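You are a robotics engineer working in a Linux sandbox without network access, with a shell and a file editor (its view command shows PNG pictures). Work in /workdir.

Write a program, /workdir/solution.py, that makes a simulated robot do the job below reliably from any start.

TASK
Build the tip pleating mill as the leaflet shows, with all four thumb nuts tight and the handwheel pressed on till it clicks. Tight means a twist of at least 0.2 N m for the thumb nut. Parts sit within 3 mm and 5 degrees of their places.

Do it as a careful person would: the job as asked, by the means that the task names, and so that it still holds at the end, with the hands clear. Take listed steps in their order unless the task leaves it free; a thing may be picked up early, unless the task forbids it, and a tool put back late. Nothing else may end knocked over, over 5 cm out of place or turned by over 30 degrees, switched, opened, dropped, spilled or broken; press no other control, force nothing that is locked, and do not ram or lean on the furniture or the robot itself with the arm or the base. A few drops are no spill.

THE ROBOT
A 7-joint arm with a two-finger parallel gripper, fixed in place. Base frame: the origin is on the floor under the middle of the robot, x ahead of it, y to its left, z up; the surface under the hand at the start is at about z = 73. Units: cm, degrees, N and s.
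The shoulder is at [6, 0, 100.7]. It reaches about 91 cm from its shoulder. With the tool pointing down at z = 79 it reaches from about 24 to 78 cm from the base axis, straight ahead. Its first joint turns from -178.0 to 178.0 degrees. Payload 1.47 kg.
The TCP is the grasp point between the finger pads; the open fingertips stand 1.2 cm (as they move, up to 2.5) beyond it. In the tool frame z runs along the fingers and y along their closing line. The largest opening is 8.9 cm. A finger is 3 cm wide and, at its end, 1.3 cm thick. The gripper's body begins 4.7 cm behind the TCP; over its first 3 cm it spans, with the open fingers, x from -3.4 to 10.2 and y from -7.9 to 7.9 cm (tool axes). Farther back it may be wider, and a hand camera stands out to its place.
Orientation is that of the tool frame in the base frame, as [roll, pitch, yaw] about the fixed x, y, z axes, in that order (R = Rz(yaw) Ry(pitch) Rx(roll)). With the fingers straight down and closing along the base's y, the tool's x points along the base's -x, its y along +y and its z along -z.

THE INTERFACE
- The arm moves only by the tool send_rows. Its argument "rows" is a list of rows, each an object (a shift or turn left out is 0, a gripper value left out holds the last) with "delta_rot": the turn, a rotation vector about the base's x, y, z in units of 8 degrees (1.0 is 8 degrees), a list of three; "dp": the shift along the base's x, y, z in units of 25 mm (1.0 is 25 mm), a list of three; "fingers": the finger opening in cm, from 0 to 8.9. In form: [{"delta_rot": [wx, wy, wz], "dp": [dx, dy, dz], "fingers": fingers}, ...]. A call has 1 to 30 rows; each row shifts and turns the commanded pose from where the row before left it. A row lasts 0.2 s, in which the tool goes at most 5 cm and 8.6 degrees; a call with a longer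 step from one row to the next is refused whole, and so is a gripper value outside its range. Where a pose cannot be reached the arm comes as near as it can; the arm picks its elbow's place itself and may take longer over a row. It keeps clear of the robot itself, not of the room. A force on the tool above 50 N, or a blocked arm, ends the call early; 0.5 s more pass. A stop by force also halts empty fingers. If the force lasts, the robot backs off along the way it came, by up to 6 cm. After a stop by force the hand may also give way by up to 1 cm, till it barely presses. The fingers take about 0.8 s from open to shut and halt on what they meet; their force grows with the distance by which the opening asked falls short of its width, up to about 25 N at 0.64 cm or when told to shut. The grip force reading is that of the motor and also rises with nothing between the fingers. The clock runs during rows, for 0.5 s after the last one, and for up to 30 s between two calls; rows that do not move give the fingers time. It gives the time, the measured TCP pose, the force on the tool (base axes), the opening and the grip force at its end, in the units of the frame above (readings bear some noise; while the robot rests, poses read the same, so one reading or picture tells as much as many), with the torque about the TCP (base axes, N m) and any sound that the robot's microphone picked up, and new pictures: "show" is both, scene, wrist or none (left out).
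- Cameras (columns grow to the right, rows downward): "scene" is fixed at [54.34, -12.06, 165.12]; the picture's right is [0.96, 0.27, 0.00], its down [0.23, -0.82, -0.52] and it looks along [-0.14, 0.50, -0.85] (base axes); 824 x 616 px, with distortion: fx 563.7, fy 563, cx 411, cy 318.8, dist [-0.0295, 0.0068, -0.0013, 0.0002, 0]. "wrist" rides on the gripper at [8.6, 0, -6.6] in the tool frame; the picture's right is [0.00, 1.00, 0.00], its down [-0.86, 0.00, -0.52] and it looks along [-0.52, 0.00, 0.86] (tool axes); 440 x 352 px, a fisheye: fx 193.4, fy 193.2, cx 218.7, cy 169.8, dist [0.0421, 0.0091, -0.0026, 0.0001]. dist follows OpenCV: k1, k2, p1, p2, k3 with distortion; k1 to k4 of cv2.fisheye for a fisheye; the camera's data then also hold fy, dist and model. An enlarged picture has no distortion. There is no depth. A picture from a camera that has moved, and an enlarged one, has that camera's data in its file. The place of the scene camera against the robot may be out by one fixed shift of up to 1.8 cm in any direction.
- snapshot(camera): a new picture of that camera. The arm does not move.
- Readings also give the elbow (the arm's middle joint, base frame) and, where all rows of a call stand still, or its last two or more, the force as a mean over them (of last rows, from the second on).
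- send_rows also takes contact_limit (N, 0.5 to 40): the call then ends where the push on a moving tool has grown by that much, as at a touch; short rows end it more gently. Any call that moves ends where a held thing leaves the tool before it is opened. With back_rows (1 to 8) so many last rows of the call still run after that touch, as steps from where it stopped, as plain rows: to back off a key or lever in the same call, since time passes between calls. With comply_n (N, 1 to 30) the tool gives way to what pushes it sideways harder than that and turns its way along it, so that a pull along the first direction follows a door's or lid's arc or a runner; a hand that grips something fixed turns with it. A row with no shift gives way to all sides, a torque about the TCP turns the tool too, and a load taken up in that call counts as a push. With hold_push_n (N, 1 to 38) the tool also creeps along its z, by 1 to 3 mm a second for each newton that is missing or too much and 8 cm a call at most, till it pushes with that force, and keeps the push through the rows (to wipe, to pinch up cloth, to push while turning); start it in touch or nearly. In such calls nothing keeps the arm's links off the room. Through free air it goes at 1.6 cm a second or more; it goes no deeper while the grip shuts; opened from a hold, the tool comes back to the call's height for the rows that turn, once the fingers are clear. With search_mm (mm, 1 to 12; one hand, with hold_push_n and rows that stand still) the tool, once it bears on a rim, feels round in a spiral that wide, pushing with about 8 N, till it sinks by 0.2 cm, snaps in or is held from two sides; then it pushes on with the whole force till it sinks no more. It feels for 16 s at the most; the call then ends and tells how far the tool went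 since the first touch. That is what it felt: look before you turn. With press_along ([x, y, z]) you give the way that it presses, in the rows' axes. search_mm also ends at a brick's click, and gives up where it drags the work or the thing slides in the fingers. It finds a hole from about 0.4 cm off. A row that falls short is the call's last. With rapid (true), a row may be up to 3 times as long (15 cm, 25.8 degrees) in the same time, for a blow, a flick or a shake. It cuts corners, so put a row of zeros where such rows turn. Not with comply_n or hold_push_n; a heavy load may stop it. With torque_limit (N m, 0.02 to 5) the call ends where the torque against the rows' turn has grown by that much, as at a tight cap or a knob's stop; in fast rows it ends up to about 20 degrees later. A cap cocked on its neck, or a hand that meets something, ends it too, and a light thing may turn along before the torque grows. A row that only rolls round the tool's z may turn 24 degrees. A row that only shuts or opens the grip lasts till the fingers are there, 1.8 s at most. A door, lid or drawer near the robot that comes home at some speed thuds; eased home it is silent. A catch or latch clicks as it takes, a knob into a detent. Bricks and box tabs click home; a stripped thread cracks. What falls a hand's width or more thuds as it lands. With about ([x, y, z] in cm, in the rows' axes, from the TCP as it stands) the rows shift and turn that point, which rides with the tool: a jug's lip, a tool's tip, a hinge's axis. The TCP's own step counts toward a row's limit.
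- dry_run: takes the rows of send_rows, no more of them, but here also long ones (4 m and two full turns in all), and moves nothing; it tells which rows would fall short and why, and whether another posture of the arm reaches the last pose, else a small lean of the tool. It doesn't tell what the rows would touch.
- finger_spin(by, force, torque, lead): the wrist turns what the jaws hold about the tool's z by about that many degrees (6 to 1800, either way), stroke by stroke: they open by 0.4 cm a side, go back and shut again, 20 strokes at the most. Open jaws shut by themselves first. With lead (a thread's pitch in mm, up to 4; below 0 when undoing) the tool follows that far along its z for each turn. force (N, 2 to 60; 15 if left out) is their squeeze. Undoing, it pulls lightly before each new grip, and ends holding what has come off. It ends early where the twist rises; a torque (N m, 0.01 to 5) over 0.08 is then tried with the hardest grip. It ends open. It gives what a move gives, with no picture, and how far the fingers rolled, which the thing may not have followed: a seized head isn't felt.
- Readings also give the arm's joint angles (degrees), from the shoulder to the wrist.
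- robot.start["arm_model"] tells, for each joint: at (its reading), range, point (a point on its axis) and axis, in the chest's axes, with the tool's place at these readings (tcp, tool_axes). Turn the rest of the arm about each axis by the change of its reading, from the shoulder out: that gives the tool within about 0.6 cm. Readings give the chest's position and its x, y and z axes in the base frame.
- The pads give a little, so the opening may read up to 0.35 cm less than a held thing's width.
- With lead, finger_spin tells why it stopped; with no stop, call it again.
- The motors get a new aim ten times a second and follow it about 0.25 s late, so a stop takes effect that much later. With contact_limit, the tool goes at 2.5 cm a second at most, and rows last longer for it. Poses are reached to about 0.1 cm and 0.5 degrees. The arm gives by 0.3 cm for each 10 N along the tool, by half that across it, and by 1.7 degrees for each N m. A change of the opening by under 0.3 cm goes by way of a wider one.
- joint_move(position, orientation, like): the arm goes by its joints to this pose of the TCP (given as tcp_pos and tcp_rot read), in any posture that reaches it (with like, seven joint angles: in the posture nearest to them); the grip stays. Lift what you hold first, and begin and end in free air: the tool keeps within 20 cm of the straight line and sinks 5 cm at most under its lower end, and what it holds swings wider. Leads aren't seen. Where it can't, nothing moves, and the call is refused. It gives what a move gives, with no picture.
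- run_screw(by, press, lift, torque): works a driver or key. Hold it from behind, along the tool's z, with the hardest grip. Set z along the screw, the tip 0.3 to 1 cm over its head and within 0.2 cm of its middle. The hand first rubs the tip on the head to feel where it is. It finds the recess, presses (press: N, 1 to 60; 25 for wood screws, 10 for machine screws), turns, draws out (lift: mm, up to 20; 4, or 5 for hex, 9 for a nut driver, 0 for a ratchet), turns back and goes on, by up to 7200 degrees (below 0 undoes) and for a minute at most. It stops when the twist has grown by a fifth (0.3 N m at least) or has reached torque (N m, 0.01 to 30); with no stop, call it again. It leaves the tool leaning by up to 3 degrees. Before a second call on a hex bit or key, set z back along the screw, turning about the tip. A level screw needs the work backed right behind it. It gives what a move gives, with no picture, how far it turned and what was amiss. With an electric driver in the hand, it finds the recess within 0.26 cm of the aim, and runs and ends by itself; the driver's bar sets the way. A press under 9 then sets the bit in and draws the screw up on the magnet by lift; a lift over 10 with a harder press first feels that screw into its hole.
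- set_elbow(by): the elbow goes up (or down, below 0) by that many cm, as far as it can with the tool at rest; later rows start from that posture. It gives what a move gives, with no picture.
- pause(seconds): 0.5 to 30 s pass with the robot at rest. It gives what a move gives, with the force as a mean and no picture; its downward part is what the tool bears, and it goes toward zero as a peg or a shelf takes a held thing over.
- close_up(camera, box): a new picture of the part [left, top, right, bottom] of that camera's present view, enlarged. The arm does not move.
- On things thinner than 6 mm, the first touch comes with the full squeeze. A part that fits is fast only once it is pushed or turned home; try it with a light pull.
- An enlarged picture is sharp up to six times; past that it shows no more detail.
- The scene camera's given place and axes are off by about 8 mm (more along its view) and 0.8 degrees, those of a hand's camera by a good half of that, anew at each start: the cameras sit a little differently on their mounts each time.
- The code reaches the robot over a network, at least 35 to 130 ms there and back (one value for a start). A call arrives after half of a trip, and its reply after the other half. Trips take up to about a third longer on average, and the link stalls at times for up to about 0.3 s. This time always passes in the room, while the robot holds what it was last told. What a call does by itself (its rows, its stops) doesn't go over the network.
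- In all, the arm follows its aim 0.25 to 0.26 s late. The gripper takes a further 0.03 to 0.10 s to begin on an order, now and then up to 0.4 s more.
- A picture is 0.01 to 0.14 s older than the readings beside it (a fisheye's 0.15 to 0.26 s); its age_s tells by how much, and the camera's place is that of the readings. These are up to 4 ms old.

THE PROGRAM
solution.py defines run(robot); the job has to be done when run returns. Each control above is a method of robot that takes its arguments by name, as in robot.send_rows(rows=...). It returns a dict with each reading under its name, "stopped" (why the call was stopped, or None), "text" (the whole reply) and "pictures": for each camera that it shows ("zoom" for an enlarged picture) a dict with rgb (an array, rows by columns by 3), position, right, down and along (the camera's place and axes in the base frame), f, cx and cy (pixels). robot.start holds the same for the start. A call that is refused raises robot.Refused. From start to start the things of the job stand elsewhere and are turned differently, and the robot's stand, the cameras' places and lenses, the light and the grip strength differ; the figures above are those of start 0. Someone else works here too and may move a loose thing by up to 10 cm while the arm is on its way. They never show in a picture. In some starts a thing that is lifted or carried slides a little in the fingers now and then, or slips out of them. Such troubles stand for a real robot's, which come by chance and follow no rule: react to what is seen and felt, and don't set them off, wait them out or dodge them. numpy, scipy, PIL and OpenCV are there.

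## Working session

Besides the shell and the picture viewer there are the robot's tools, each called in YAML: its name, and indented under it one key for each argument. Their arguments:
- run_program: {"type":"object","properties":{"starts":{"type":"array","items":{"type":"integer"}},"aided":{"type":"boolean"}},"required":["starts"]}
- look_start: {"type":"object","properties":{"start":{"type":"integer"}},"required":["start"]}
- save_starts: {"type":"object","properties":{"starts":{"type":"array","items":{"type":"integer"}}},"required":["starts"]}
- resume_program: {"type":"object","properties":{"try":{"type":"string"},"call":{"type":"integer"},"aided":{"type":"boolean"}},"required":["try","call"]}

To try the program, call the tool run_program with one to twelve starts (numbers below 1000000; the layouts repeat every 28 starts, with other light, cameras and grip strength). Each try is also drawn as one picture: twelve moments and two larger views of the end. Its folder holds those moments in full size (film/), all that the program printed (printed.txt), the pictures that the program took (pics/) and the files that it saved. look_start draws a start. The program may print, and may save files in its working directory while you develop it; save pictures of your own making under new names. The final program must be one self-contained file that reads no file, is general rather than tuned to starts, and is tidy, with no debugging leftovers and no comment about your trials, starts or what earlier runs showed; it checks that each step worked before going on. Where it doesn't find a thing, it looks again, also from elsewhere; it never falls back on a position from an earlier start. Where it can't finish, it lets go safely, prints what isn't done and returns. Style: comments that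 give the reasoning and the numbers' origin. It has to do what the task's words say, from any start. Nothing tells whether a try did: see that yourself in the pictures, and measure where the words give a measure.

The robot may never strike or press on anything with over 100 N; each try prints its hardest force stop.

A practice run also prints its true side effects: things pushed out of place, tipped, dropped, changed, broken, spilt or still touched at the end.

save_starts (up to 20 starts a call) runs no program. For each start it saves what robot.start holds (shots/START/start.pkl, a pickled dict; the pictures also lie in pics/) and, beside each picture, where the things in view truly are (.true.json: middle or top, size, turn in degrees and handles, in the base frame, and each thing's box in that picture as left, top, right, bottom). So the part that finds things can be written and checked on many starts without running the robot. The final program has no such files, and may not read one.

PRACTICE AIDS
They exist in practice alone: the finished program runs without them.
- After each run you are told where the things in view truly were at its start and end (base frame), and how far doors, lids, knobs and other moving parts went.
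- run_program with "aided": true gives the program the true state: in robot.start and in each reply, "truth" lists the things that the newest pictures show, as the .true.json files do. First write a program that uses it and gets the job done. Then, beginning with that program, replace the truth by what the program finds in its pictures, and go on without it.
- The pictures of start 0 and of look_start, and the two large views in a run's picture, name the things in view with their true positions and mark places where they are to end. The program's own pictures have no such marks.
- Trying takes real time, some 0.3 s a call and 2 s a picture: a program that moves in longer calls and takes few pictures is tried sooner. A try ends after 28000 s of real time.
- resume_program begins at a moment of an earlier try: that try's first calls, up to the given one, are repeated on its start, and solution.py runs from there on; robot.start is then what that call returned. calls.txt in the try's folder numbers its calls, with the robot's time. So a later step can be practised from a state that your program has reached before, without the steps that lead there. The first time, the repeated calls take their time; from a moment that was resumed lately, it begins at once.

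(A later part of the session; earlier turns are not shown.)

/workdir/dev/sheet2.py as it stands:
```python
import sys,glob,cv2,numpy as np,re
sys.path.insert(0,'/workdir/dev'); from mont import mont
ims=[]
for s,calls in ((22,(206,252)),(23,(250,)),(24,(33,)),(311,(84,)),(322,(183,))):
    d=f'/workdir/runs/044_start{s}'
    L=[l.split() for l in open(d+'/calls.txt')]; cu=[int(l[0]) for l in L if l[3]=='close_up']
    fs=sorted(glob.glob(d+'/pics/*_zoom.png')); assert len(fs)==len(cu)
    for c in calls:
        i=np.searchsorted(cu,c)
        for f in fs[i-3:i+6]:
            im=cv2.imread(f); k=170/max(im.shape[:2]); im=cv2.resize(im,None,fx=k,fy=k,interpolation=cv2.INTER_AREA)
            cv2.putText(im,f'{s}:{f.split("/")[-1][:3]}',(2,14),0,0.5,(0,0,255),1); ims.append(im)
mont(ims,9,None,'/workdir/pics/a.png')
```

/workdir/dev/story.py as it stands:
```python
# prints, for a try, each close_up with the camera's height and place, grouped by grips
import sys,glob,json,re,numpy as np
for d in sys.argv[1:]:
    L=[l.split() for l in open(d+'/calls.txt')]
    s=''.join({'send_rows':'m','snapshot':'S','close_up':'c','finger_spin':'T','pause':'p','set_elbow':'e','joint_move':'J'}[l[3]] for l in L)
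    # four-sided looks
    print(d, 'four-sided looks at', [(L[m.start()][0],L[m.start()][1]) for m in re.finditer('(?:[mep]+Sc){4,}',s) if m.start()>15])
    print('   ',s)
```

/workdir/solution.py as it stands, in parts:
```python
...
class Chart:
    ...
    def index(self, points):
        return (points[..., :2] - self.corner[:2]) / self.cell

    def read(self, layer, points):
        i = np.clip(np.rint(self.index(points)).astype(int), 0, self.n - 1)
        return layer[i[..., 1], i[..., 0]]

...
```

View /workdir/pics/a.png

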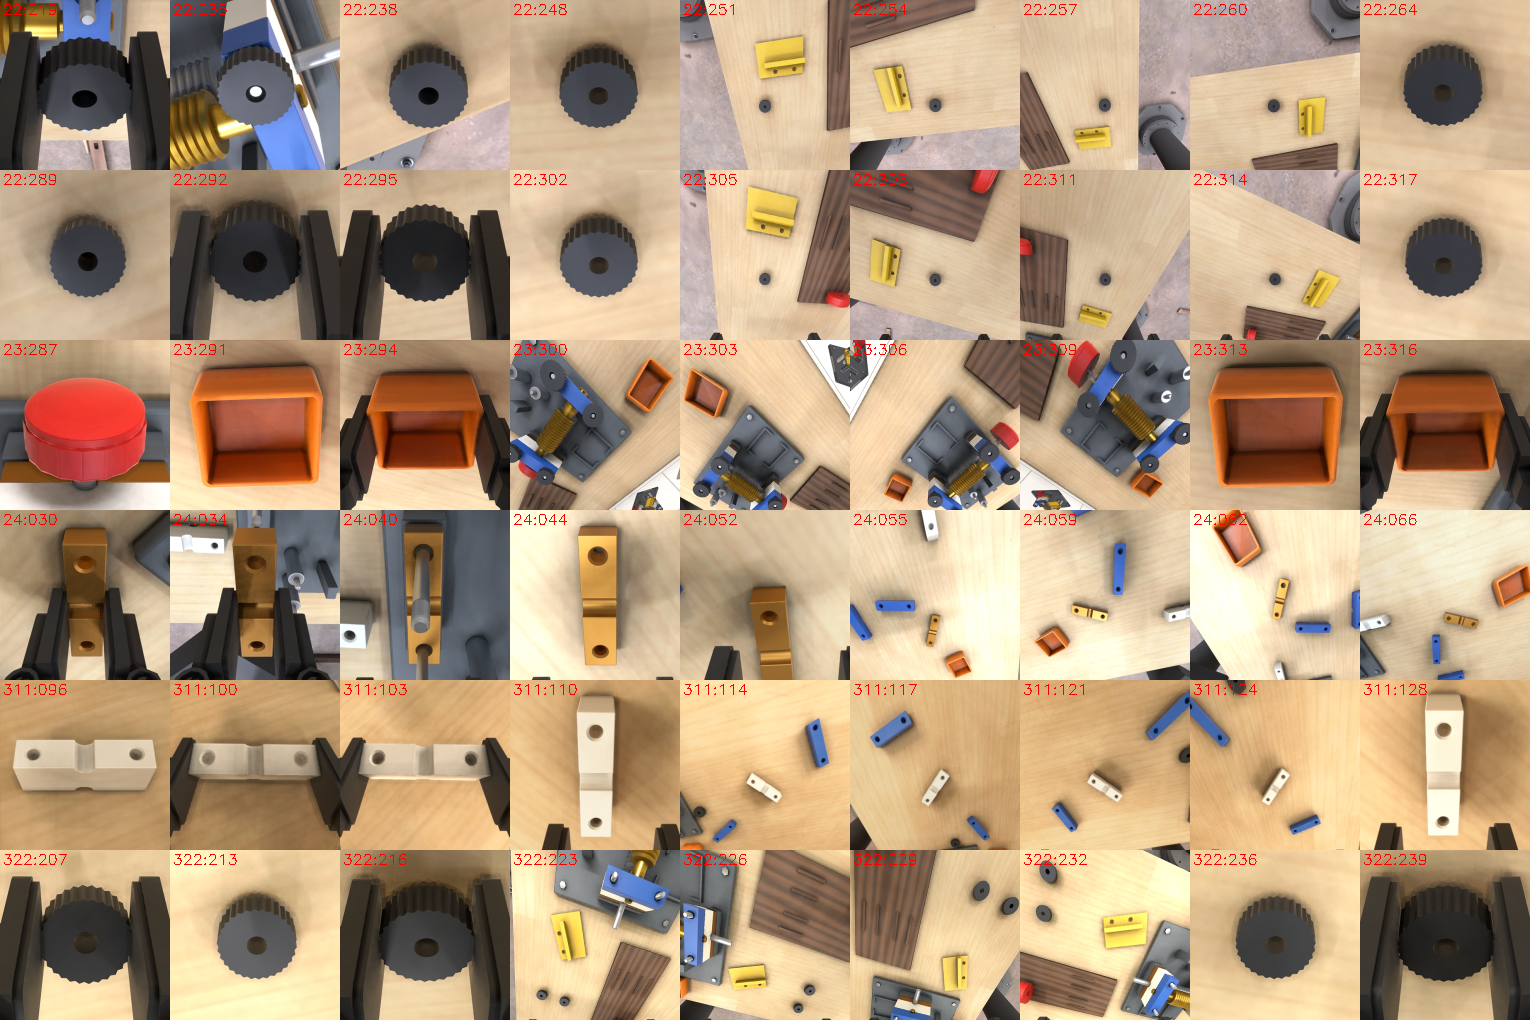

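run_program:
  starts: [344,348,349,351,352,353,354,355,362,363]
  aided: false

```text
start 344: the program ran to its end; ended at 1216 s after 289 calls; force stops 0; side effects: none; picture: runs/045_start344/film.png
truly, at the start (base frame, cm): brown bearing block middle [22.9, 41.8, 73.7], turned -130.0 degrees; brown bearing block middle [30.8, 75.1, 73.7], turned -138.0 degrees; white bearing block middle [42.4, 57.4, 74.5], turned -92.0 degrees; white bearing block middle [33.4, 51.9, 74.5], turned 169.0 degrees; blue bearing block middle [27.6, 58.2, 74.0], turned -78.0 degrees; blue bearing block middle [6.4, 60.6, 74.0], turned 121.0 degrees; steel roller middle [61.6, 20.0, 75.3], turned 49.0 degrees; brass roller middle [64.4, 25.5, 75.3], turned 49.0 degrees; feed guide middle [57.2, 9.9, 74.0], turned -11.0 degrees; catch tray middle [18.3, 51.4, 74.5], turned 170.0 degrees; handwheel middle [73.2, 16.7, 76.3], turned -131.0 degrees; thumb nut middle [46.1, 19.0, 73.7], turned -15.0 degrees; thumb nut middle [31.9, 30.1, 73.7], turned 15.0 degrees; thumb nut middle [25.3, 47.9, 73.7], turned 65.0 degrees; thumb nut middle [78.6, 22.6, 73.7], turned -174.0 degrees
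truly, at the end (base frame, cm): brown bearing block middle [39.8, 43.6, 77.3], turned -45.0 degrees; brown bearing block middle [47.8, 35.7, 77.3], turned -45.0 degrees; white bearing block middle [47.8, 35.6, 79.6], turned -45.0 degrees; white bearing block middle [39.9, 43.5, 79.6], turned 135.0 degrees; blue bearing block middle [39.9, 43.5, 82.1], turned -45.0 degrees; blue bearing block middle [47.8, 35.7, 82.1], turned 135.0 degrees; steel roller middle [44.9, 38.6, 78.1], turned 45.0 degrees; brass roller middle [43.8, 39.5, 81.1], turned 45.0 degrees; feed guide middle [39.5, 35.2, 80.0], turned -45.0 degrees; catch tray middle [48.9, 44.7, 75.7], turned 135.0 degrees; handwheel middle [50.6, 32.9, 78.1], turned -136.0 degrees; thumb nut middle [49.8, 37.6, 83.8], turned -44.0 degrees; thumb nut middle [37.9, 41.6, 83.8], turned 13.0 degrees; thumb nut middle [41.9, 45.5, 83.8], turned 40.0 degrees; thumb nut middle [45.8, 33.7, 83.8], turned 178.0 degrees

start 348: the program ran to its end; ended at 1191 s after 271 calls; force stops 0; side effects: none; picture: runs/045_start348/film.png
truly, at the start (base frame, cm): brown bearing block middle [40.7, 51.8, 73.7], turned 62.0 degrees; brown bearing block middle [48.2, 40.5, 73.7], turned 125.0 degrees; white bearing block middle [26.3, 33.6, 74.5], turned 129.0 degrees; white bearing block middle [22.1, 37.4, 74.5], turned 103.0 degrees; blue bearing block middle [32.9, 40.8, 74.0], turned -80.0 degrees; blue bearing block middle [29.3, 28.0, 74.0], turned -44.0 degrees; steel roller middle [66.8, 10.9, 75.3], turned 45.0 degrees; brass roller middle [69.9, 16.2, 75.3], turned 45.0 degrees; feed guide middle [73.4, -9.5, 74.0], turned 169.0 degrees; catch tray middle [24.2, 51.5, 74.5], turned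 -3.0 degrees; handwheel middle [78.1, 6.9, 76.3], turned -135.0 degrees; thumb nut middle [62.9, 25.7, 73.7], turned -167.0 degrees; thumb nut middle [55.2, 9.5, 73.7], turned 29.0 degrees; thumb nut middle [56.2, 2.0, 73.7], turned -153.0 degrees; thumb nut middle [49.5, 7.4, 73.7], turned -160.0 degrees
truly, at the end (base frame, cm): brown bearing block middle [51.3, 17.9, 77.3], turned 135.0 degrees; brown bearing block middle [43.4, 25.9, 77.3], turned 135.0 degrees; white bearing block middle [43.4, 25.9, 79.6], turned 135.0 degrees; white bearing block middle [51.3, 17.9, 79.6], turned 135.0 degrees; blue bearing block middle [51.3, 17.9, 82.1], turned -45.0 degrees; blue bearing block middle [43.4, 25.9, 82.1], turned -45.0 degrees; steel roller middle [48.4, 20.9, 78.1], turned 45.0 degrees; brass roller middle [47.4, 21.9, 81.1], turned 45.0 degrees; feed guide middle [43.0, 17.5, 80.0], turned -45.0 degrees; catch tray middle [52.5, 27.1, 75.7], turned -45.0 degrees; handwheel middle [54.1, 15.2, 78.1], turned -135.0 degrees; thumb nut middle [45.4, 27.9, 83.8], turned 171.0 degrees; thumb nut middle [53.3, 20.0, 83.8], turned -8.0 degrees; thumb nut middle [49.4, 16.0, 83.8], turned 165.0 degrees; thumb nut middle [41.4, 23.9, 83.8], turned 169.0 degrees

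start 349: the program ran to its end; ended at 1374 s after 333 calls; force stops 0; side effects: none; picture: runs/045_start349/film.png
truly, at the start (base frame, cm): brown bearing block middle [27.6, 41.9, 73.7], turned 176.0 degrees; brown bearing block middle [18.4, 53.1, 73.7], turned -2.0 degrees; white bearing block middle [37.2, 75.5, 74.5], turned 142.0 degrees; white bearing block middle [33.1, 54.2, 74.5], turned -169.0 degrees; blue bearing block middle [43.9, 64.4, 74.0], turned -75.0 degrees; blue bearing block middle [51.3, 59.6, 74.0], turned -133.0 degrees; steel roller middle [61.3, 27.4, 75.3], turned 47.0 degrees; brass roller middle [64.3, 32.8, 75.3], turned 47.0 degrees; feed guide middle [63.7, 10.2, 74.0], turned -170.0 degrees; catch tray middle [25.3, 62.3, 74.5], turned 1.0 degrees; handwheel middle [72.8, 23.7, 76.3], turned -133.0 degrees; thumb nut middle [59.7, 19.4, 73.7], turned 158.0 degrees; thumb nut middle [75.0, 10.4, 73.7], turned -116.0 degrees; thumb nut middle [58.2, 60.7, 73.7], turned -56.0 degrees; thumb nut middle [50.0, 23.9, 73.7], turned 4.0 degrees; roller board middle [64.9, 28.3, 73.6], turned -43.0 degrees
truly, at the end (base frame, cm): brown bearing block middle [43.3, 47.1, 77.3], turned 135.0 degrees; brown bearing block middle [51.3, 39.2, 77.3], turned -45.0 degrees; white bearing block middle [51.3, 39.2, 79.6], turned 135.0 degrees; white bearing block middle [43.4, 47.2, 79.6], turned 135.0 degrees; blue bearing block middle [51.3, 39.2, 82.1], turned -45.0 degrees; blue bearing block middle [43.4, 47.1, 82.1], turned -45.0 degrees; steel roller middle [48.3, 42.1, 78.1], turned 45.0 degrees; brass roller middle [47.3, 43.2, 81.1], turned 45.0 degrees; feed guide middle [43.0, 38.8, 80.0], turned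 -45.0 degrees; catch tray middle [52.2, 48.2, 75.7], turned -45.0 degrees; handwheel middle [54.1, 36.4, 78.1], turned -135.0 degrees; thumb nut middle [41.4, 45.1, 83.8], turned 150.0 degrees; thumb nut middle [49.3, 37.2, 83.8], turned -178.0 degrees; thumb nut middle [45.4, 49.1, 83.8], turned -95.0 degrees; thumb nut middle [53.3, 41.2, 83.8], turned 8.0 degrees

start 351: the program ran to its end; ended at 1250 s after 296 calls; force stops 0; side effects: none; picture: runs/045_start351/film.png
truly, at the start (base frame, cm): brown bearing block middle [57.7, 49.6, 73.7], turned -152.0 degrees; brown bearing block middle [44.5, 61.8, 73.7], turned -60.0 degrees; white bearing block middle [33.3, 49.0, 74.5], turned -157.0 degrees; white bearing block middle [37.6, 38.5, 74.5], turned -35.0 degrees; blue bearing block middle [20.4, 51.6, 74.0], turned 126.0 degrees; blue bearing block middle [49.3, 55.7, 74.0], turned -132.0 degrees; steel roller middle [72.9, 15.7, 75.3], turned 58.0 degrees; brass roller middle [74.7, 21.6, 75.3], turned 58.0 degrees; feed guide middle [63.1, 6.3, 74.0], turned -91.0 degrees; catch tray middle [28.8, 40.6, 74.5], turned -127.0 degrees; handwheel middle [84.8, 14.3, 76.3], turned -122.0 degrees; thumb nut middle [55.1, 20.8, 73.7], turned -98.0 degrees; thumb nut middle [67.7, 34.2, 73.7], turned -155.0 degrees; thumb nut middle [87.6, 26.1, 73.7], turned 47.0 degrees; thumb nut middle [53.1, 15.0, 73.7], turned 82.0 degrees; roller board middle [76.2, 17.3, 73.6], turned -32.0 degrees
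truly, at the end (base frame, cm): brown bearing block middle [47.0, 36.5, 77.3], turned -45.0 degrees; brown bearing block middle [54.9, 28.5, 77.3], turned -45.0 degrees; white bearing block middle [54.9, 28.6, 79.6], turned 135.0 degrees; white bearing block middle [47.0, 36.5, 79.6], turned -45.0 degrees; blue bearing block middle [54.9, 28.6, 82.1], turned 135.0 degrees; blue bearing block middle [46.9, 36.5, 82.1], turned -45.0 degrees; steel roller middle [52.0, 31.5, 78.1], turned 45.0 degrees; brass roller middle [50.9, 32.6, 81.1], turned 45.0 degrees; feed guide middle [46.6, 28.1, 80.0], turned -45.0 degrees; catch tray middle [56.1, 37.6, 75.7], turned -45.0 degrees; handwheel middle [57.7, 25.8, 78.1], turned -135.0 degrees; thumb nut middle [48.9, 38.5, 83.8], turned -122.0 degrees; thumb nut middle [56.9, 30.5, 83.8], turned -130.0 degrees; thumb nut middle [52.9, 26.6, 83.8], turned 62.0 degrees; thumb nut middle [45.0, 34.5, 83.8], turned 42.0 degrees

start 352: the program ran to its end; ended at 1352 s after 326 calls; force stops 0; side effects: none; picture: runs/045_start352/film.png
truly, at the start (base frame, cm): brown bearing block middle [48.6, 22.1, 73.7], turned -176.0 degrees; brown bearing block middle [10.6, 61.6, 73.7], turned 147.0 degrees; white bearing block middle [31.1, 79.0, 74.5], turned 40.0 degrees; white bearing block middle [31.2, 65.6, 74.5], turned -75.0 degrees; blue bearing block middle [26.1, 58.4, 74.0], turned 47.0 degrees; blue bearing block middle [56.8, 52.1, 74.0], turned 150.0 degrees; steel roller middle [66.3, 26.4, 75.3], turned 48.0 degrees; brass roller middle [69.1, 31.9, 75.3], turned 48.0 degrees; feed guide middle [65.9, 11.7, 74.0], turned 39.0 degrees; catch tray middle [45.6, 59.9, 74.5], turned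 -153.0 degrees; handwheel middle [77.8, 23.1, 76.3], turned -132.0 degrees; thumb nut middle [55.0, 17.0, 73.7], turned -139.0 degrees; thumb nut middle [29.6, 45.3, 73.7], turned -164.0 degrees; thumb nut middle [36.0, 50.0, 73.7], turned -77.0 degrees; thumb nut middle [83.8, 30.6, 73.7], turned 81.0 degrees
truly, at the end (base frame, cm): brown bearing block middle [39.8, 43.6, 77.3], turned -45.0 degrees; brown bearing block middle [47.8, 35.7, 77.3], turned 135.0 degrees; white bearing block middle [47.8, 35.7, 79.6], turned 135.0 degrees; white bearing block middle [39.8, 43.6, 79.6], turned -45.0 degrees; blue bearing block middle [47.8, 35.7, 82.1], turned 135.0 degrees; blue bearing block middle [39.9, 43.6, 82.1], turned 135.0 degrees; steel roller middle [44.9, 38.5, 78.1], turned 45.0 degrees; brass roller middle [43.8, 39.7, 81.1], turned 45.0 degrees; feed guide middle [39.5, 35.2, 80.0], turned -45.0 degrees; catch tray middle [48.8, 44.6, 75.7], turned 135.0 degrees; handwheel middle [50.7, 32.8, 78.1], turned -135.0 degrees; thumb nut middle [49.8, 37.6, 83.8], turned -120.0 degrees; thumb nut middle [37.9, 41.6, 83.8], turned -178.0 degrees; thumb nut middle [41.9, 45.5, 83.8], turned -93.0 degrees; thumb nut middle [45.8, 33.7, 83.8], turned 144.0 degrees

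start 353: the program ran to its end; ended at 1255 s after 298 calls; force stops 0; side effects: none; picture: runs/045_start353/film.png
truly, at the start (base frame, cm): brown bearing block middle [36.6, 61.7, 73.7], turned -149.0 degrees; brown bearing block middle [35.9, 42.3, 73.7], turned 121.0 degrees; white bearing block middle [55.2, 44.9, 74.5], turned -103.0 degrees; white bearing block middle [9.3, 48.4, 74.5], turned 95.0 degrees; blue bearing block middle [50.2, 52.6, 74.0], turned 174.0 degrees; blue bearing block middle [29.6, 35.9, 74.0], turned 19.0 degrees; steel roller middle [72.6, 18.5, 75.3], turned 55.0 degrees; brass roller middle [74.8, 24.2, 75.3], turned 55.0 degrees; feed guide middle [64.1, -2.3, 74.0], turned 89.0 degrees; catch tray middle [28.4, 52.1, 74.5], turned -77.0 degrees; handwheel middle [84.4, 16.4, 76.3], turned -126.0 degrees; thumb nut middle [55.3, 7.9, 73.7], turned 78.0 degrees; thumb nut middle [48.2, 6.1, 73.7], turned -155.0 degrees; thumb nut middle [34.8, 21.1, 73.7], turned 124.0 degrees; thumb nut middle [41.1, 13.5, 73.7], turned -132.0 degrees
truly, at the end (base frame, cm): brown bearing block middle [51.3, 25.1, 77.3], turned 135.0 degrees; brown bearing block middle [43.5, 33.0, 77.3], turned 135.0 degrees; white bearing block middle [43.4, 32.9, 79.6], turned -45.0 degrees; white bearing block middle [51.3, 25.0, 79.6], turned 135.0 degrees; blue bearing block middle [51.4, 25.0, 82.1], turned 135.0 degrees; blue bearing block middle [43.4, 33.0, 82.1], turned -45.0 degrees; steel roller middle [48.5, 27.9, 78.1], turned 45.0 degrees; brass roller middle [47.3, 29.0, 81.1], turned 45.0 degrees; feed guide middle [43.0, 24.6, 80.0], turned -45.0 degrees; catch tray middle [52.4, 34.1, 75.7], turned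 -45.0 degrees; handwheel middle [54.2, 22.2, 78.1], turned -135.0 degrees; thumb nut middle [49.4, 23.1, 83.8], turned 37.0 degrees; thumb nut middle [41.4, 31.0, 83.8], turned 157.0 degrees; thumb nut middle [45.4, 34.9, 83.8], turned 106.0 degrees; thumb nut middle [53.3, 27.0, 83.8], turned -131.0 degrees

start 354: the program ran to its end; ended at 1446 s after 353 calls; force stops 0; side effects: none; picture: runs/045_start354/film.png
truly, at the start (base frame, cm): brown bearing block middle [24.8, 47.9, 73.7], turned 151.0 degrees; brown bearing block middle [38.8, 39.4, 73.7], turned 155.0 degrees; white bearing block middle [34.3, 30.7, 74.5], turned -21.0 degrees; white bearing block middle [50.6, 38.5, 74.5], turned 78.0 degrees; blue bearing block middle [45.0, 50.6, 74.0], turned 62.0 degrees; blue bearing block middle [30.8, 43.2, 74.0], turned 146.0 degrees; steel roller middle [65.8, 10.2, 75.3], turned 39.0 degrees; brass roller middle [69.5, 15.2, 75.3], turned 39.0 degrees; feed guide middle [62.2, -1.5, 74.0], turned 79.0 degrees; catch tray middle [24.8, 36.1, 74.5], turned 75.0 degrees; handwheel middle [76.7, 5.1, 76.3], turned -141.0 degrees; thumb nut middle [62.1, 27.6, 73.7], turned 40.0 degrees; thumb nut middle [46.3, 1.0, 73.7], turned -132.0 degrees; thumb nut middle [50.3, 7.5, 73.7], turned -26.0 degrees; thumb nut middle [53.1, -7.6, 73.7], turned 39.0 degrees
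truly, at the end (base frame, cm): brown bearing block middle [51.4, 17.9, 77.3], turned 135.0 degrees; brown bearing block middle [43.5, 25.9, 77.3], turned 135.0 degrees; white bearing block middle [43.4, 25.8, 79.6], turned -45.0 degrees; white bearing block middle [51.4, 17.9, 79.6], turned 135.0 degrees; blue bearing block middle [51.4, 17.9, 82.1], turned 135.0 degrees; blue bearing block middle [43.4, 25.8, 82.1], turned 135.0 degrees; steel roller middle [48.4, 20.9, 78.1], turned 45.0 degrees; brass roller middle [47.4, 21.8, 81.1], turned 45.0 degrees; feed guide middle [43.0, 17.5, 80.0], turned -45.0 degrees; catch tray middle [52.5, 27.0, 75.7], turned -45.0 degrees; handwheel middle [54.1, 15.1, 78.1], turned -135.0 degrees; thumb nut middle [45.4, 27.9, 83.8], turned 47.0 degrees; thumb nut middle [41.4, 23.9, 83.8], turned -169.0 degrees; thumb nut middle [53.3, 20.0, 83.8], turned -57.0 degrees; thumb nut middle [49.4, 16.0, 83.8], turned -4.0 degrees

start 355: the program ran to its end; ended at 1573 s after 410 calls; force stops 0; side effects: none; picture: runs/045_start355/film.png
truly, at the start (base frame, cm): brown bearing block middle [21.7, 40.8, 73.7], turned -151.0 degrees; brown bearing block middle [9.5, 64.3, 73.7], turned 138.0 degrees; white bearing block middle [36.5, 49.7, 74.5], turned 7.0 degrees; white bearing block middle [48.6, 48.9, 74.5], turned -48.0 degrees; blue bearing block middle [21.1, 60.3, 74.0], turned 127.0 degrees; blue bearing block middle [33.7, 62.0, 74.0], turned -4.0 degrees; steel roller middle [60.9, 23.5, 75.3], turned 46.0 degrees; brass roller middle [64.0, 28.9, 75.3], turned 46.0 degrees; feed guide middle [77.1, 33.7, 74.0], turned 47.0 degrees; catch tray middle [25.1, 47.0, 74.5], turned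 137.0 degrees; handwheel middle [72.3, 19.7, 76.3], turned -134.0 degrees; thumb nut middle [32.9, 23.1, 73.7], turned 79.0 degrees; thumb nut middle [44.1, 22.1, 73.7], turned -159.0 degrees; thumb nut middle [28.5, 29.6, 73.7], turned -33.0 degrees; thumb nut middle [53.7, 22.0, 73.7], turned -138.0 degrees
truly, at the end (base frame, cm): brown bearing block middle [36.4, 40.0, 77.3], turned 135.0 degrees; brown bearing block middle [44.3, 32.1, 77.3], turned 135.0 degrees; white bearing block middle [36.4, 40.1, 79.6], turned -45.0 degrees; white bearing block middle [44.3, 32.1, 79.6], turned -45.0 degrees; blue bearing block middle [44.2, 32.2, 82.1], turned 135.0 degrees; blue bearing block middle [36.3, 40.1, 82.1], turned -45.0 degrees; steel roller middle [41.4, 35.0, 78.1], turned 45.0 degrees; brass roller middle [40.3, 36.1, 81.1], turned 45.0 degrees; feed guide middle [36.0, 31.7, 80.0], turned -45.0 degrees; catch tray middle [45.3, 41.1, 75.7], turned 135.0 degrees; handwheel middle [47.1, 29.3, 78.1], turned -135.0 degrees; thumb nut middle [34.4, 38.0, 83.8], turned 31.0 degrees; thumb nut middle [46.2, 34.1, 83.8], turned -171.0 degrees; thumb nut middle [38.3, 42.0, 83.8], turned -56.0 degrees; thumb nut middle [42.3, 30.1, 83.8], turned 180.0 degrees

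start 362: the program ran to its end; ended at 1299 s after 295 calls; force stops 0; side effects: none; picture: runs/045_start362/film.png
truly, at the start (base frame, cm): brown bearing block middle [54.2, 44.0, 73.7], turned -93.0 degrees; brown bearing block middle [30.9, 71.5, 73.7], turned 103.0 degrees; white bearing block middle [25.5, 63.4, 74.5], turned 138.0 degrees; white bearing block middle [35.1, 57.1, 74.5], turned 124.0 degrees; blue bearing block middle [18.9, 39.5, 74.0], turned 85.0 degrees; blue bearing block middle [28.3, 48.4, 74.0], turned 177.0 degrees; steel roller middle [56.2, 24.2, 75.3], turned 44.0 degrees; brass roller middle [59.4, 29.5, 75.3], turned 44.0 degrees; feed guide middle [57.9, 2.7, 74.0], turned -13.0 degrees; catch tray middle [9.9, 53.7, 74.5], turned 13.0 degrees; handwheel middle [67.5, 20.2, 76.3], turned -136.0 degrees; thumb nut middle [38.6, 20.8, 73.7], turned 156.0 degrees; thumb nut middle [41.1, 10.3, 73.7], turned 137.0 degrees; thumb nut middle [48.6, 8.6, 73.7], turned -99.0 degrees; thumb nut middle [80.3, 13.6, 73.7], turned 18.0 degrees; roller board middle [59.8, 25.0, 73.6], turned -46.0 degrees
truly, at the end (base frame, cm): brown bearing block middle [36.4, 40.0, 77.3], turned 135.0 degrees; brown bearing block middle [44.3, 32.1, 77.3], turned 135.0 degrees; white bearing block middle [44.2, 32.1, 79.6], turned 135.0 degrees; white bearing block middle [36.4, 40.1, 79.6], turned 135.0 degrees; blue bearing block middle [44.3, 32.1, 82.1], turned 135.0 degrees; blue bearing block middle [36.3, 40.1, 82.1], turned 135.0 degrees; steel roller middle [41.3, 35.0, 78.1], turned 45.0 degrees; brass roller middle [40.3, 36.0, 81.1], turned 45.0 degrees; feed guide middle [35.9, 31.7, 80.0], turned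 -45.0 degrees; catch tray middle [45.5, 41.1, 75.7], turned -45.0 degrees; handwheel middle [47.1, 29.2, 78.1], turned -135.0 degrees; thumb nut middle [38.3, 42.0, 83.8], turned 84.0 degrees; thumb nut middle [46.2, 34.1, 83.8], turned 101.0 degrees; thumb nut middle [34.4, 38.0, 83.8], turned 179.0 degrees; thumb nut middle [42.3, 30.1, 83.8], turned 7.0 degrees

start 363: the program ran to its end; ended at 1522 s after 381 calls; force stops 0; side effects: none; picture: runs/045_start363/film.png
truly, at the start (base frame, cm): brown bearing block middle [79.7, 4.1, 73.7], turned 17.0 degrees; brown bearing block middle [51.8, 25.9, 73.7], turned 119.0 degrees; white bearing block middle [74.8, 13.5, 74.5], turned -14.0 degrees; white bearing block middle [75.1, -12.5, 74.5], turned -110.0 degrees; blue bearing block middle [66.8, 4.9, 74.0], turned 148.0 degrees; blue bearing block middle [64.5, 28.7, 74.0], turned 173.0 degrees; steel roller middle [67.8, -38.3, 75.3], turned 2.0 degrees; brass roller middle [73.7, -36.6, 75.3], turned 2.0 degrees; feed guide middle [52.9, -41.8, 74.0], turned -86.0 degrees; catch tray middle [52.9, 16.7, 74.5], turned 68.0 degrees; handwheel middle [73.3, -49.0, 76.3], turned -178.0 degrees; thumb nut middle [46.2, -0.1, 73.7], turned 79.0 degrees; thumb nut middle [45.2, -19.9, 73.7], turned 40.0 degrees; thumb nut middle [49.4, -24.9, 73.7], turned -13.0 degrees; thumb nut middle [44.6, -10.6, 73.7], turned -26.0 degrees; roller board middle [70.9, -40.2, 73.6], turned -88.0 degrees
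truly, at the end (base frame, cm): brown bearing block middle [59.0, -7.4, 77.3], turned 90.0 degrees; brown bearing block middle [59.0, -18.6, 77.3], turned 90.0 degrees; white bearing block middle [59.0, -18.6, 79.6], turned -90.0 degrees; white bearing block middle [59.0, -7.4, 79.6], turned -90.0 degrees; blue bearing block middle [58.9, -7.5, 82.1], turned 90.0 degrees; blue bearing block middle [59.0, -18.7, 82.1], turned 90.0 degrees; steel roller middle [59.0, -14.5, 78.1], turned 0.0 degrees; brass roller middle [59.0, -13.1, 81.1], turned 0.0 degrees; feed guide middle [52.8, -13.1, 80.0], turned -90.0 degrees; catch tray middle [66.2, -13.0, 75.7], turned 90.0 degrees; handwheel middle [59.0, -22.6, 78.1], turned 180.0 degrees; thumb nut middle [61.8, -7.4, 83.8], turned 108.0 degrees; thumb nut middle [56.2, -18.6, 83.8], turned 5.0 degrees; thumb nut middle [61.8, -18.6, 83.8], turned -23.0 degrees; thumb nut middle [56.2, -7.4, 83.8], turned -42.0 degrees
```

```bash
cd /workdir && for s in 344 348 349 351 352 353 354 355 362 363; do echo "$s printed: [$(cat runs/045_start$s/printed.txt)] spins $(grep -c finger_spin runs/045_start$s/calls.txt) same file: $(cmp -s solution.py runs/045_start$s/solution.py && echo yes)"; done
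cat > dev/final_check2.py <<'EOF'
src=open('/workdir/dev/final_check.py').read()
import numpy as np
E={344:(-45,[39.8,43.6,47.8,35.7,47.8,35.6,39.9,43.5,39.9,43.5,47.8,35.7,44.9,38.6,43.8,39.5,39.5,35.2,48.9,44.7,50.6,32.9,49.8,37.6,37.9,41.6,41.9,45.5,45.8,33.7]),
348:(-45,[51.3,17.9,43.4,25.9,43.4,25.9,51.3,17.9,51.3,17.9,43.4,25.9,48.4,20.9,47.4,21.9,43.0,17.5,52.5,27.1,54.1,15.2,45.4,27.9,53.3,20.0,49.4,16.0,41.4,23.9]),
349:(-45,[43.3,47.1,51.3,39.2,51.3,39.2,43.4,47.2,51.3,39.2,43.4,47.1,48.3,42.1,47.3,43.2,43.0,38.8,52.2,48.2,54.1,36.4,41.4,45.1,49.3,37.2,45.4,49.1,53.3,41.2]),
351:(-45,[47.0,36.5,54.9,28.5,54.9,28.6,47.0,36.5,54.9,28.6,46.9,36.5,52.0,31.5,50.9,32.6,46.6,28.1,56.1,37.6,57.7,25.8,48.9,38.5,56.9,30.5,52.9,26.6,45.0,34.5]),
352:(-45,[39.8,43.6,47.8,35.7,47.8,35.7,39.8,43.6,47.8,35.7,39.9,43.6,44.9,38.5,43.8,39.7,39.5,35.2,48.8,44.6,50.7,32.8,49.8,37.6,37.9,41.6,41.9,45.5,45.8,33.7]),
353:(-45,[51.3,25.1,43.5,33.0,43.4,32.9,51.3,25.0,51.4,25.0,43.4,33.0,48.5,27.9,47.3,29.0,43.0,24.6,52.4,34.1,54.2,22.2,49.4,23.1,41.4,31.0,45.4,34.9,53.3,27.0]),
354:(-45,[51.4,17.9,43.5,25.9,43.4,25.8,51.4,17.9,51.4,17.9,43.4,25.8,48.4,20.9,47.4,21.8,43.0,17.5,52.5,27.0,54.1,15.1,45.4,27.9,41.4,23.9,53.3,20.0,49.4,16.0]),
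355:(-45,[36.4,40.0,44.3,32.1,36.4,40.1,44.3,32.1,44.2,32.2,36.3,40.1,41.4,35.0,40.3,36.1,36.0,31.7,45.3,41.1,47.1,29.3,34.4,38.0,46.2,34.1,38.3,42.0,42.3,30.1]),
362:(-45,[36.4,40.0,44.3,32.1,44.2,32.1,36.4,40.1,44.3,32.1,36.3,40.1,41.3,35.0,40.3,36.0,35.9,31.7,45.5,41.1,47.1,29.2,38.3,42.0,46.2,34.1,34.4,38.0,42.3,30.1]),
363:(-90,[59.0,-7.4,59.0,-18.6,59.0,-18.6,59.0,-7.4,58.9,-7.5,59.0,-18.7,59.0,-14.5,59.0,-13.1,52.8,-13.1,66.2,-13.0,59.0,-22.6,61.8,-7.4,56.2,-18.6,61.8,-18.6,56.2,-7.4])}
exec(src[src.index('want='):])
EOF
python dev/final_check2.py; python dev/story.py runs/045_start{344,348,349,351,352,353,354,355,362,363} | grep four
```

```text
344 printed: [] spins 16 same file: yes
348 printed: [] spins 16 same file: yes
349 printed: [] spins 16 same file: yes
351 printed: [] spins 15 same file: yes
352 printed: [] spins 16 same file: yes
353 printed: [] spins 16 same file: yes
354 printed: [] spins 16 same file: yes
355 printed: [] spins 16 same file: yes
362 printed: [] spins 16 same file: yes
363 printed: [] spins 15 same file: yes
344 worst 0.13 cm (wheel)
348 worst 0.11 cm (wheel)
349 worst 0.24 cm (tray)
351 worst 0.10 cm (wheel)
352 worst 0.17 cm (tray)
353 worst 0.09 cm (brown)
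354 worst 0.15 cm (brass)
355 worst 0.13 cm (blue)
362 worst 0.12 cm (tray)
363 worst 0.14 cm (blue)
runs/045_start344 four-sided looks at []
runs/045_start348 four-sided looks at []
runs/045_start349 four-sided looks at [('42', '103.9'), ('108', '267.4')]
runs/045_start351 four-sided looks at []
runs/045_start352 four-sided looks at [('241', '978.6')]
runs/045_start353 four-sided looks at []
runs/045_start354 four-sided looks at [('258', '1151.9'), ('295', '1264.3'), ('319', '1347.1')]
runs/045_start355 four-sided looks at [('290', '1238.9'), ('320', '1325.8'), ('346', '1401.6'), ('370', '1480.2')]
runs/045_start362 four-sided looks at []
runs/045_start363 four-sided looks at [('25', '62.8'), ('49', '144.2'), ('73', '219.6'), ('101', '307.8')]
```

```bash
cd /workdir && sed -e "s/for s,calls in .*/for s,calls in ((349,(42,108)),(352,(241,)),(354,(258,295,319)),(355,(290,320,346,370)),(363,(25,49,73,101))):/" -e "s/044_start/045_start/" -e "s/k=170/k=125/" -e "s/0,0.5,/0,0.4,/" dev/sheet2.py > dev/sheet3.py && python dev/sheet3.py; python dev/story.py runs/045_start{349,352,354,355,363} | grep -v four
```

```text
    mScmScmScmScmScmScmScmmcmmcmmmmcmScmmmmmSmScmScmScmScmScmScmmcmmcmmmmcmScmmcmmcmmmmcmScmmcmmcmmmmcmScmmcmmcmmmmScmScmScmScmScmScmmcmmcmmmmcmScmmcmmcmmmmcmcmScmmcmmcmmmmcmScmmcmmcmmmmcmScmmcmmcmmmmScmmcmmcmmmmTmTmTmmTmcmScmmcmmcmmmmTmTmTmTmcmScmmcmmcmmmmTmTmTmTmcmScmmcmmcmmmmTmTmTmTmcmScmmcmmcmmmmmmcmScmmcmmcmmmpmmmcmScmmcmmcmmmmcmm
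    mScmScmScmScmScmScmScmmcmmcmmmmcmScmmcmmcmmmmcmScmmcmmcmmmmcmScmmcmmcmmmmcmScmmcmmmcmmmmScmmcmmcmmmmcmScmmcmmcmmmmcmScmmcmmcmmmmcmScmmcmmcmmmmcmepScmmcmmcmmmmTmTmTmTmcmScmmcmmcmmpmmmmmTmTmTmTmcmScmmcmmcmmpmmmmmTmTmTmTmcmScmmcmmmcmmmmepScmmcmmmmScmScmScmScmScmmcmmcmmmmTmTmTmTmcmScmmcmmcmmmmmmcmScmmcmmcmmmpmmmcmScmmcmmcmmmmcmm
    mmScmScmScmScmScmScmepScmmcmmcmmmmcmmJmScmmcmmcmmmmcmScmmcmmcmmmmcmScmmcmmcmmmmcmScmmcmmcmmmmcmScmmcmmcmmmmcmScmmcmmcmmpmmmcmScmmcmmcmmmmcmScmmcmmcmmmmTmTmTmTmcmScmmcmmcmmpmmmTmTmTmmTmcmScmmcmmcmmpmmmTmTmTmTmcmScmmcmmcmmpmmmmmTmTmTmTmcmScmmcmmcmmmmmmcmScmmcmmmmScmScmScmScmmScmmcmmcmmmmmcmScmmcmmmmScmScmScmScmScmmcmmcmmmmScmScmScmScmScmmScmmcmmcmmmmcmm
    mScmScmScmScmScmScmScmmcmmcmmmmcmScmmcmmcmmmmcmScmmcmmcmmmmcmScmmcmmcmmmmcmScmmcmmcmmpmmmcmScmmcmmcmmmmcmcmScmmcmmcmmpmmmcmScmmcmmcmmpmmmmmcmScmmcmmmmcmmmmmJmScmmcmmcmmpmmmTmTmTmTmcmScmmcmmcmmmmTmTmTmTmcmScmmcmmcmmmmTmTmTmTmcmScmmcmmcmmpmmmTmTmTmTmcmScmmcmmcmmmmmmcmScmmcmmcmmmmmcmScmmmmmSmmScmepScmScmScmScmepScmmcmmmcmmmmScmScmScmepScmScmScmmcmmmmScmScmScmScmScmmcmmcmmmmScmScmScmScmScmmcmmcmmmmcmm
    mScmScmScmScmScmScmScmmcmmmmScmScmScmScmScmmmmmSmScmScmScmScmScmScmmcmmcmmmmmScmScmScmScmScmScmmcmmcmmmmScmScmScmScmScmScmmcmmcmmmmcmScmmcmmcmmmmcmScmmcmmcmmmmcmScmmcmmcmmmmcmScmmcmmcmmmmcmScmmcmmcmmmmcmScmmcmmcmmmmcmScmmcmmcmmmmcmScmmcmmcmmmmTmTmTmTmcmScmmcmmcmmmmTmTmTmcmScmmcmmcmmmmTmTmTmTmcmScmmcmmcmmmmTmTmTmTmcmScmmcmmcmmmmScmmcmmcmmmmmmcmScmmcmmcmmmpmmmpmmmcmScmmcmmcmmmmcmm
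```

View /workdir/pics/a.png

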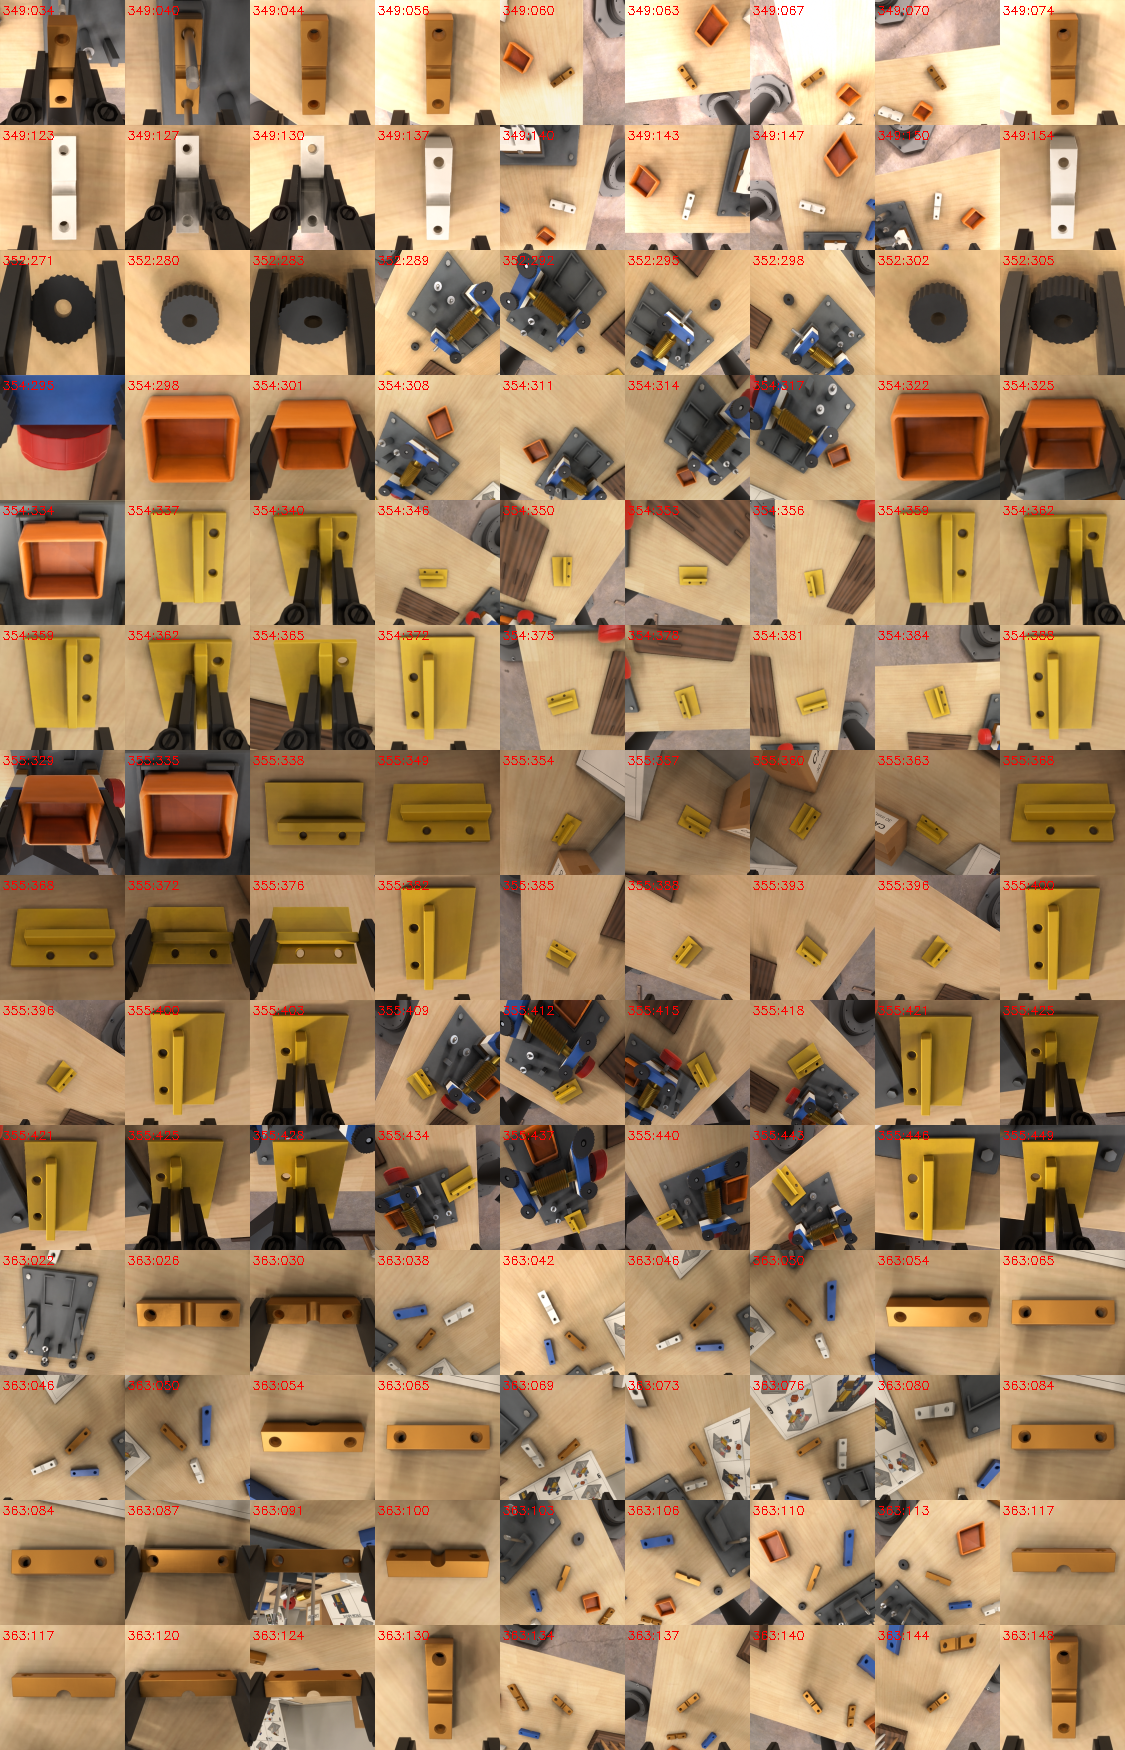

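View /workdir/runs/045_start355/film.png

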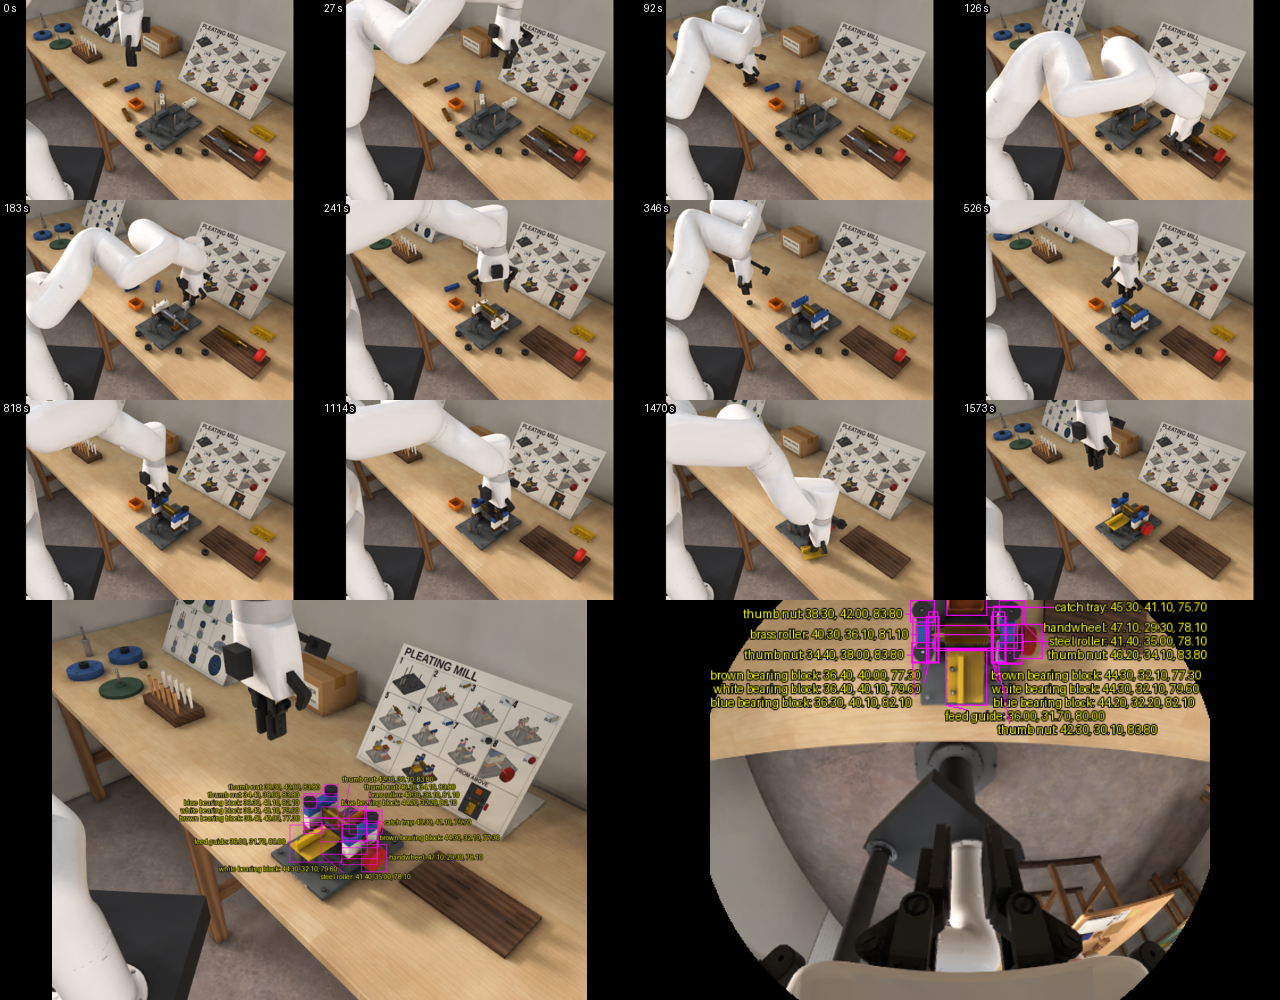

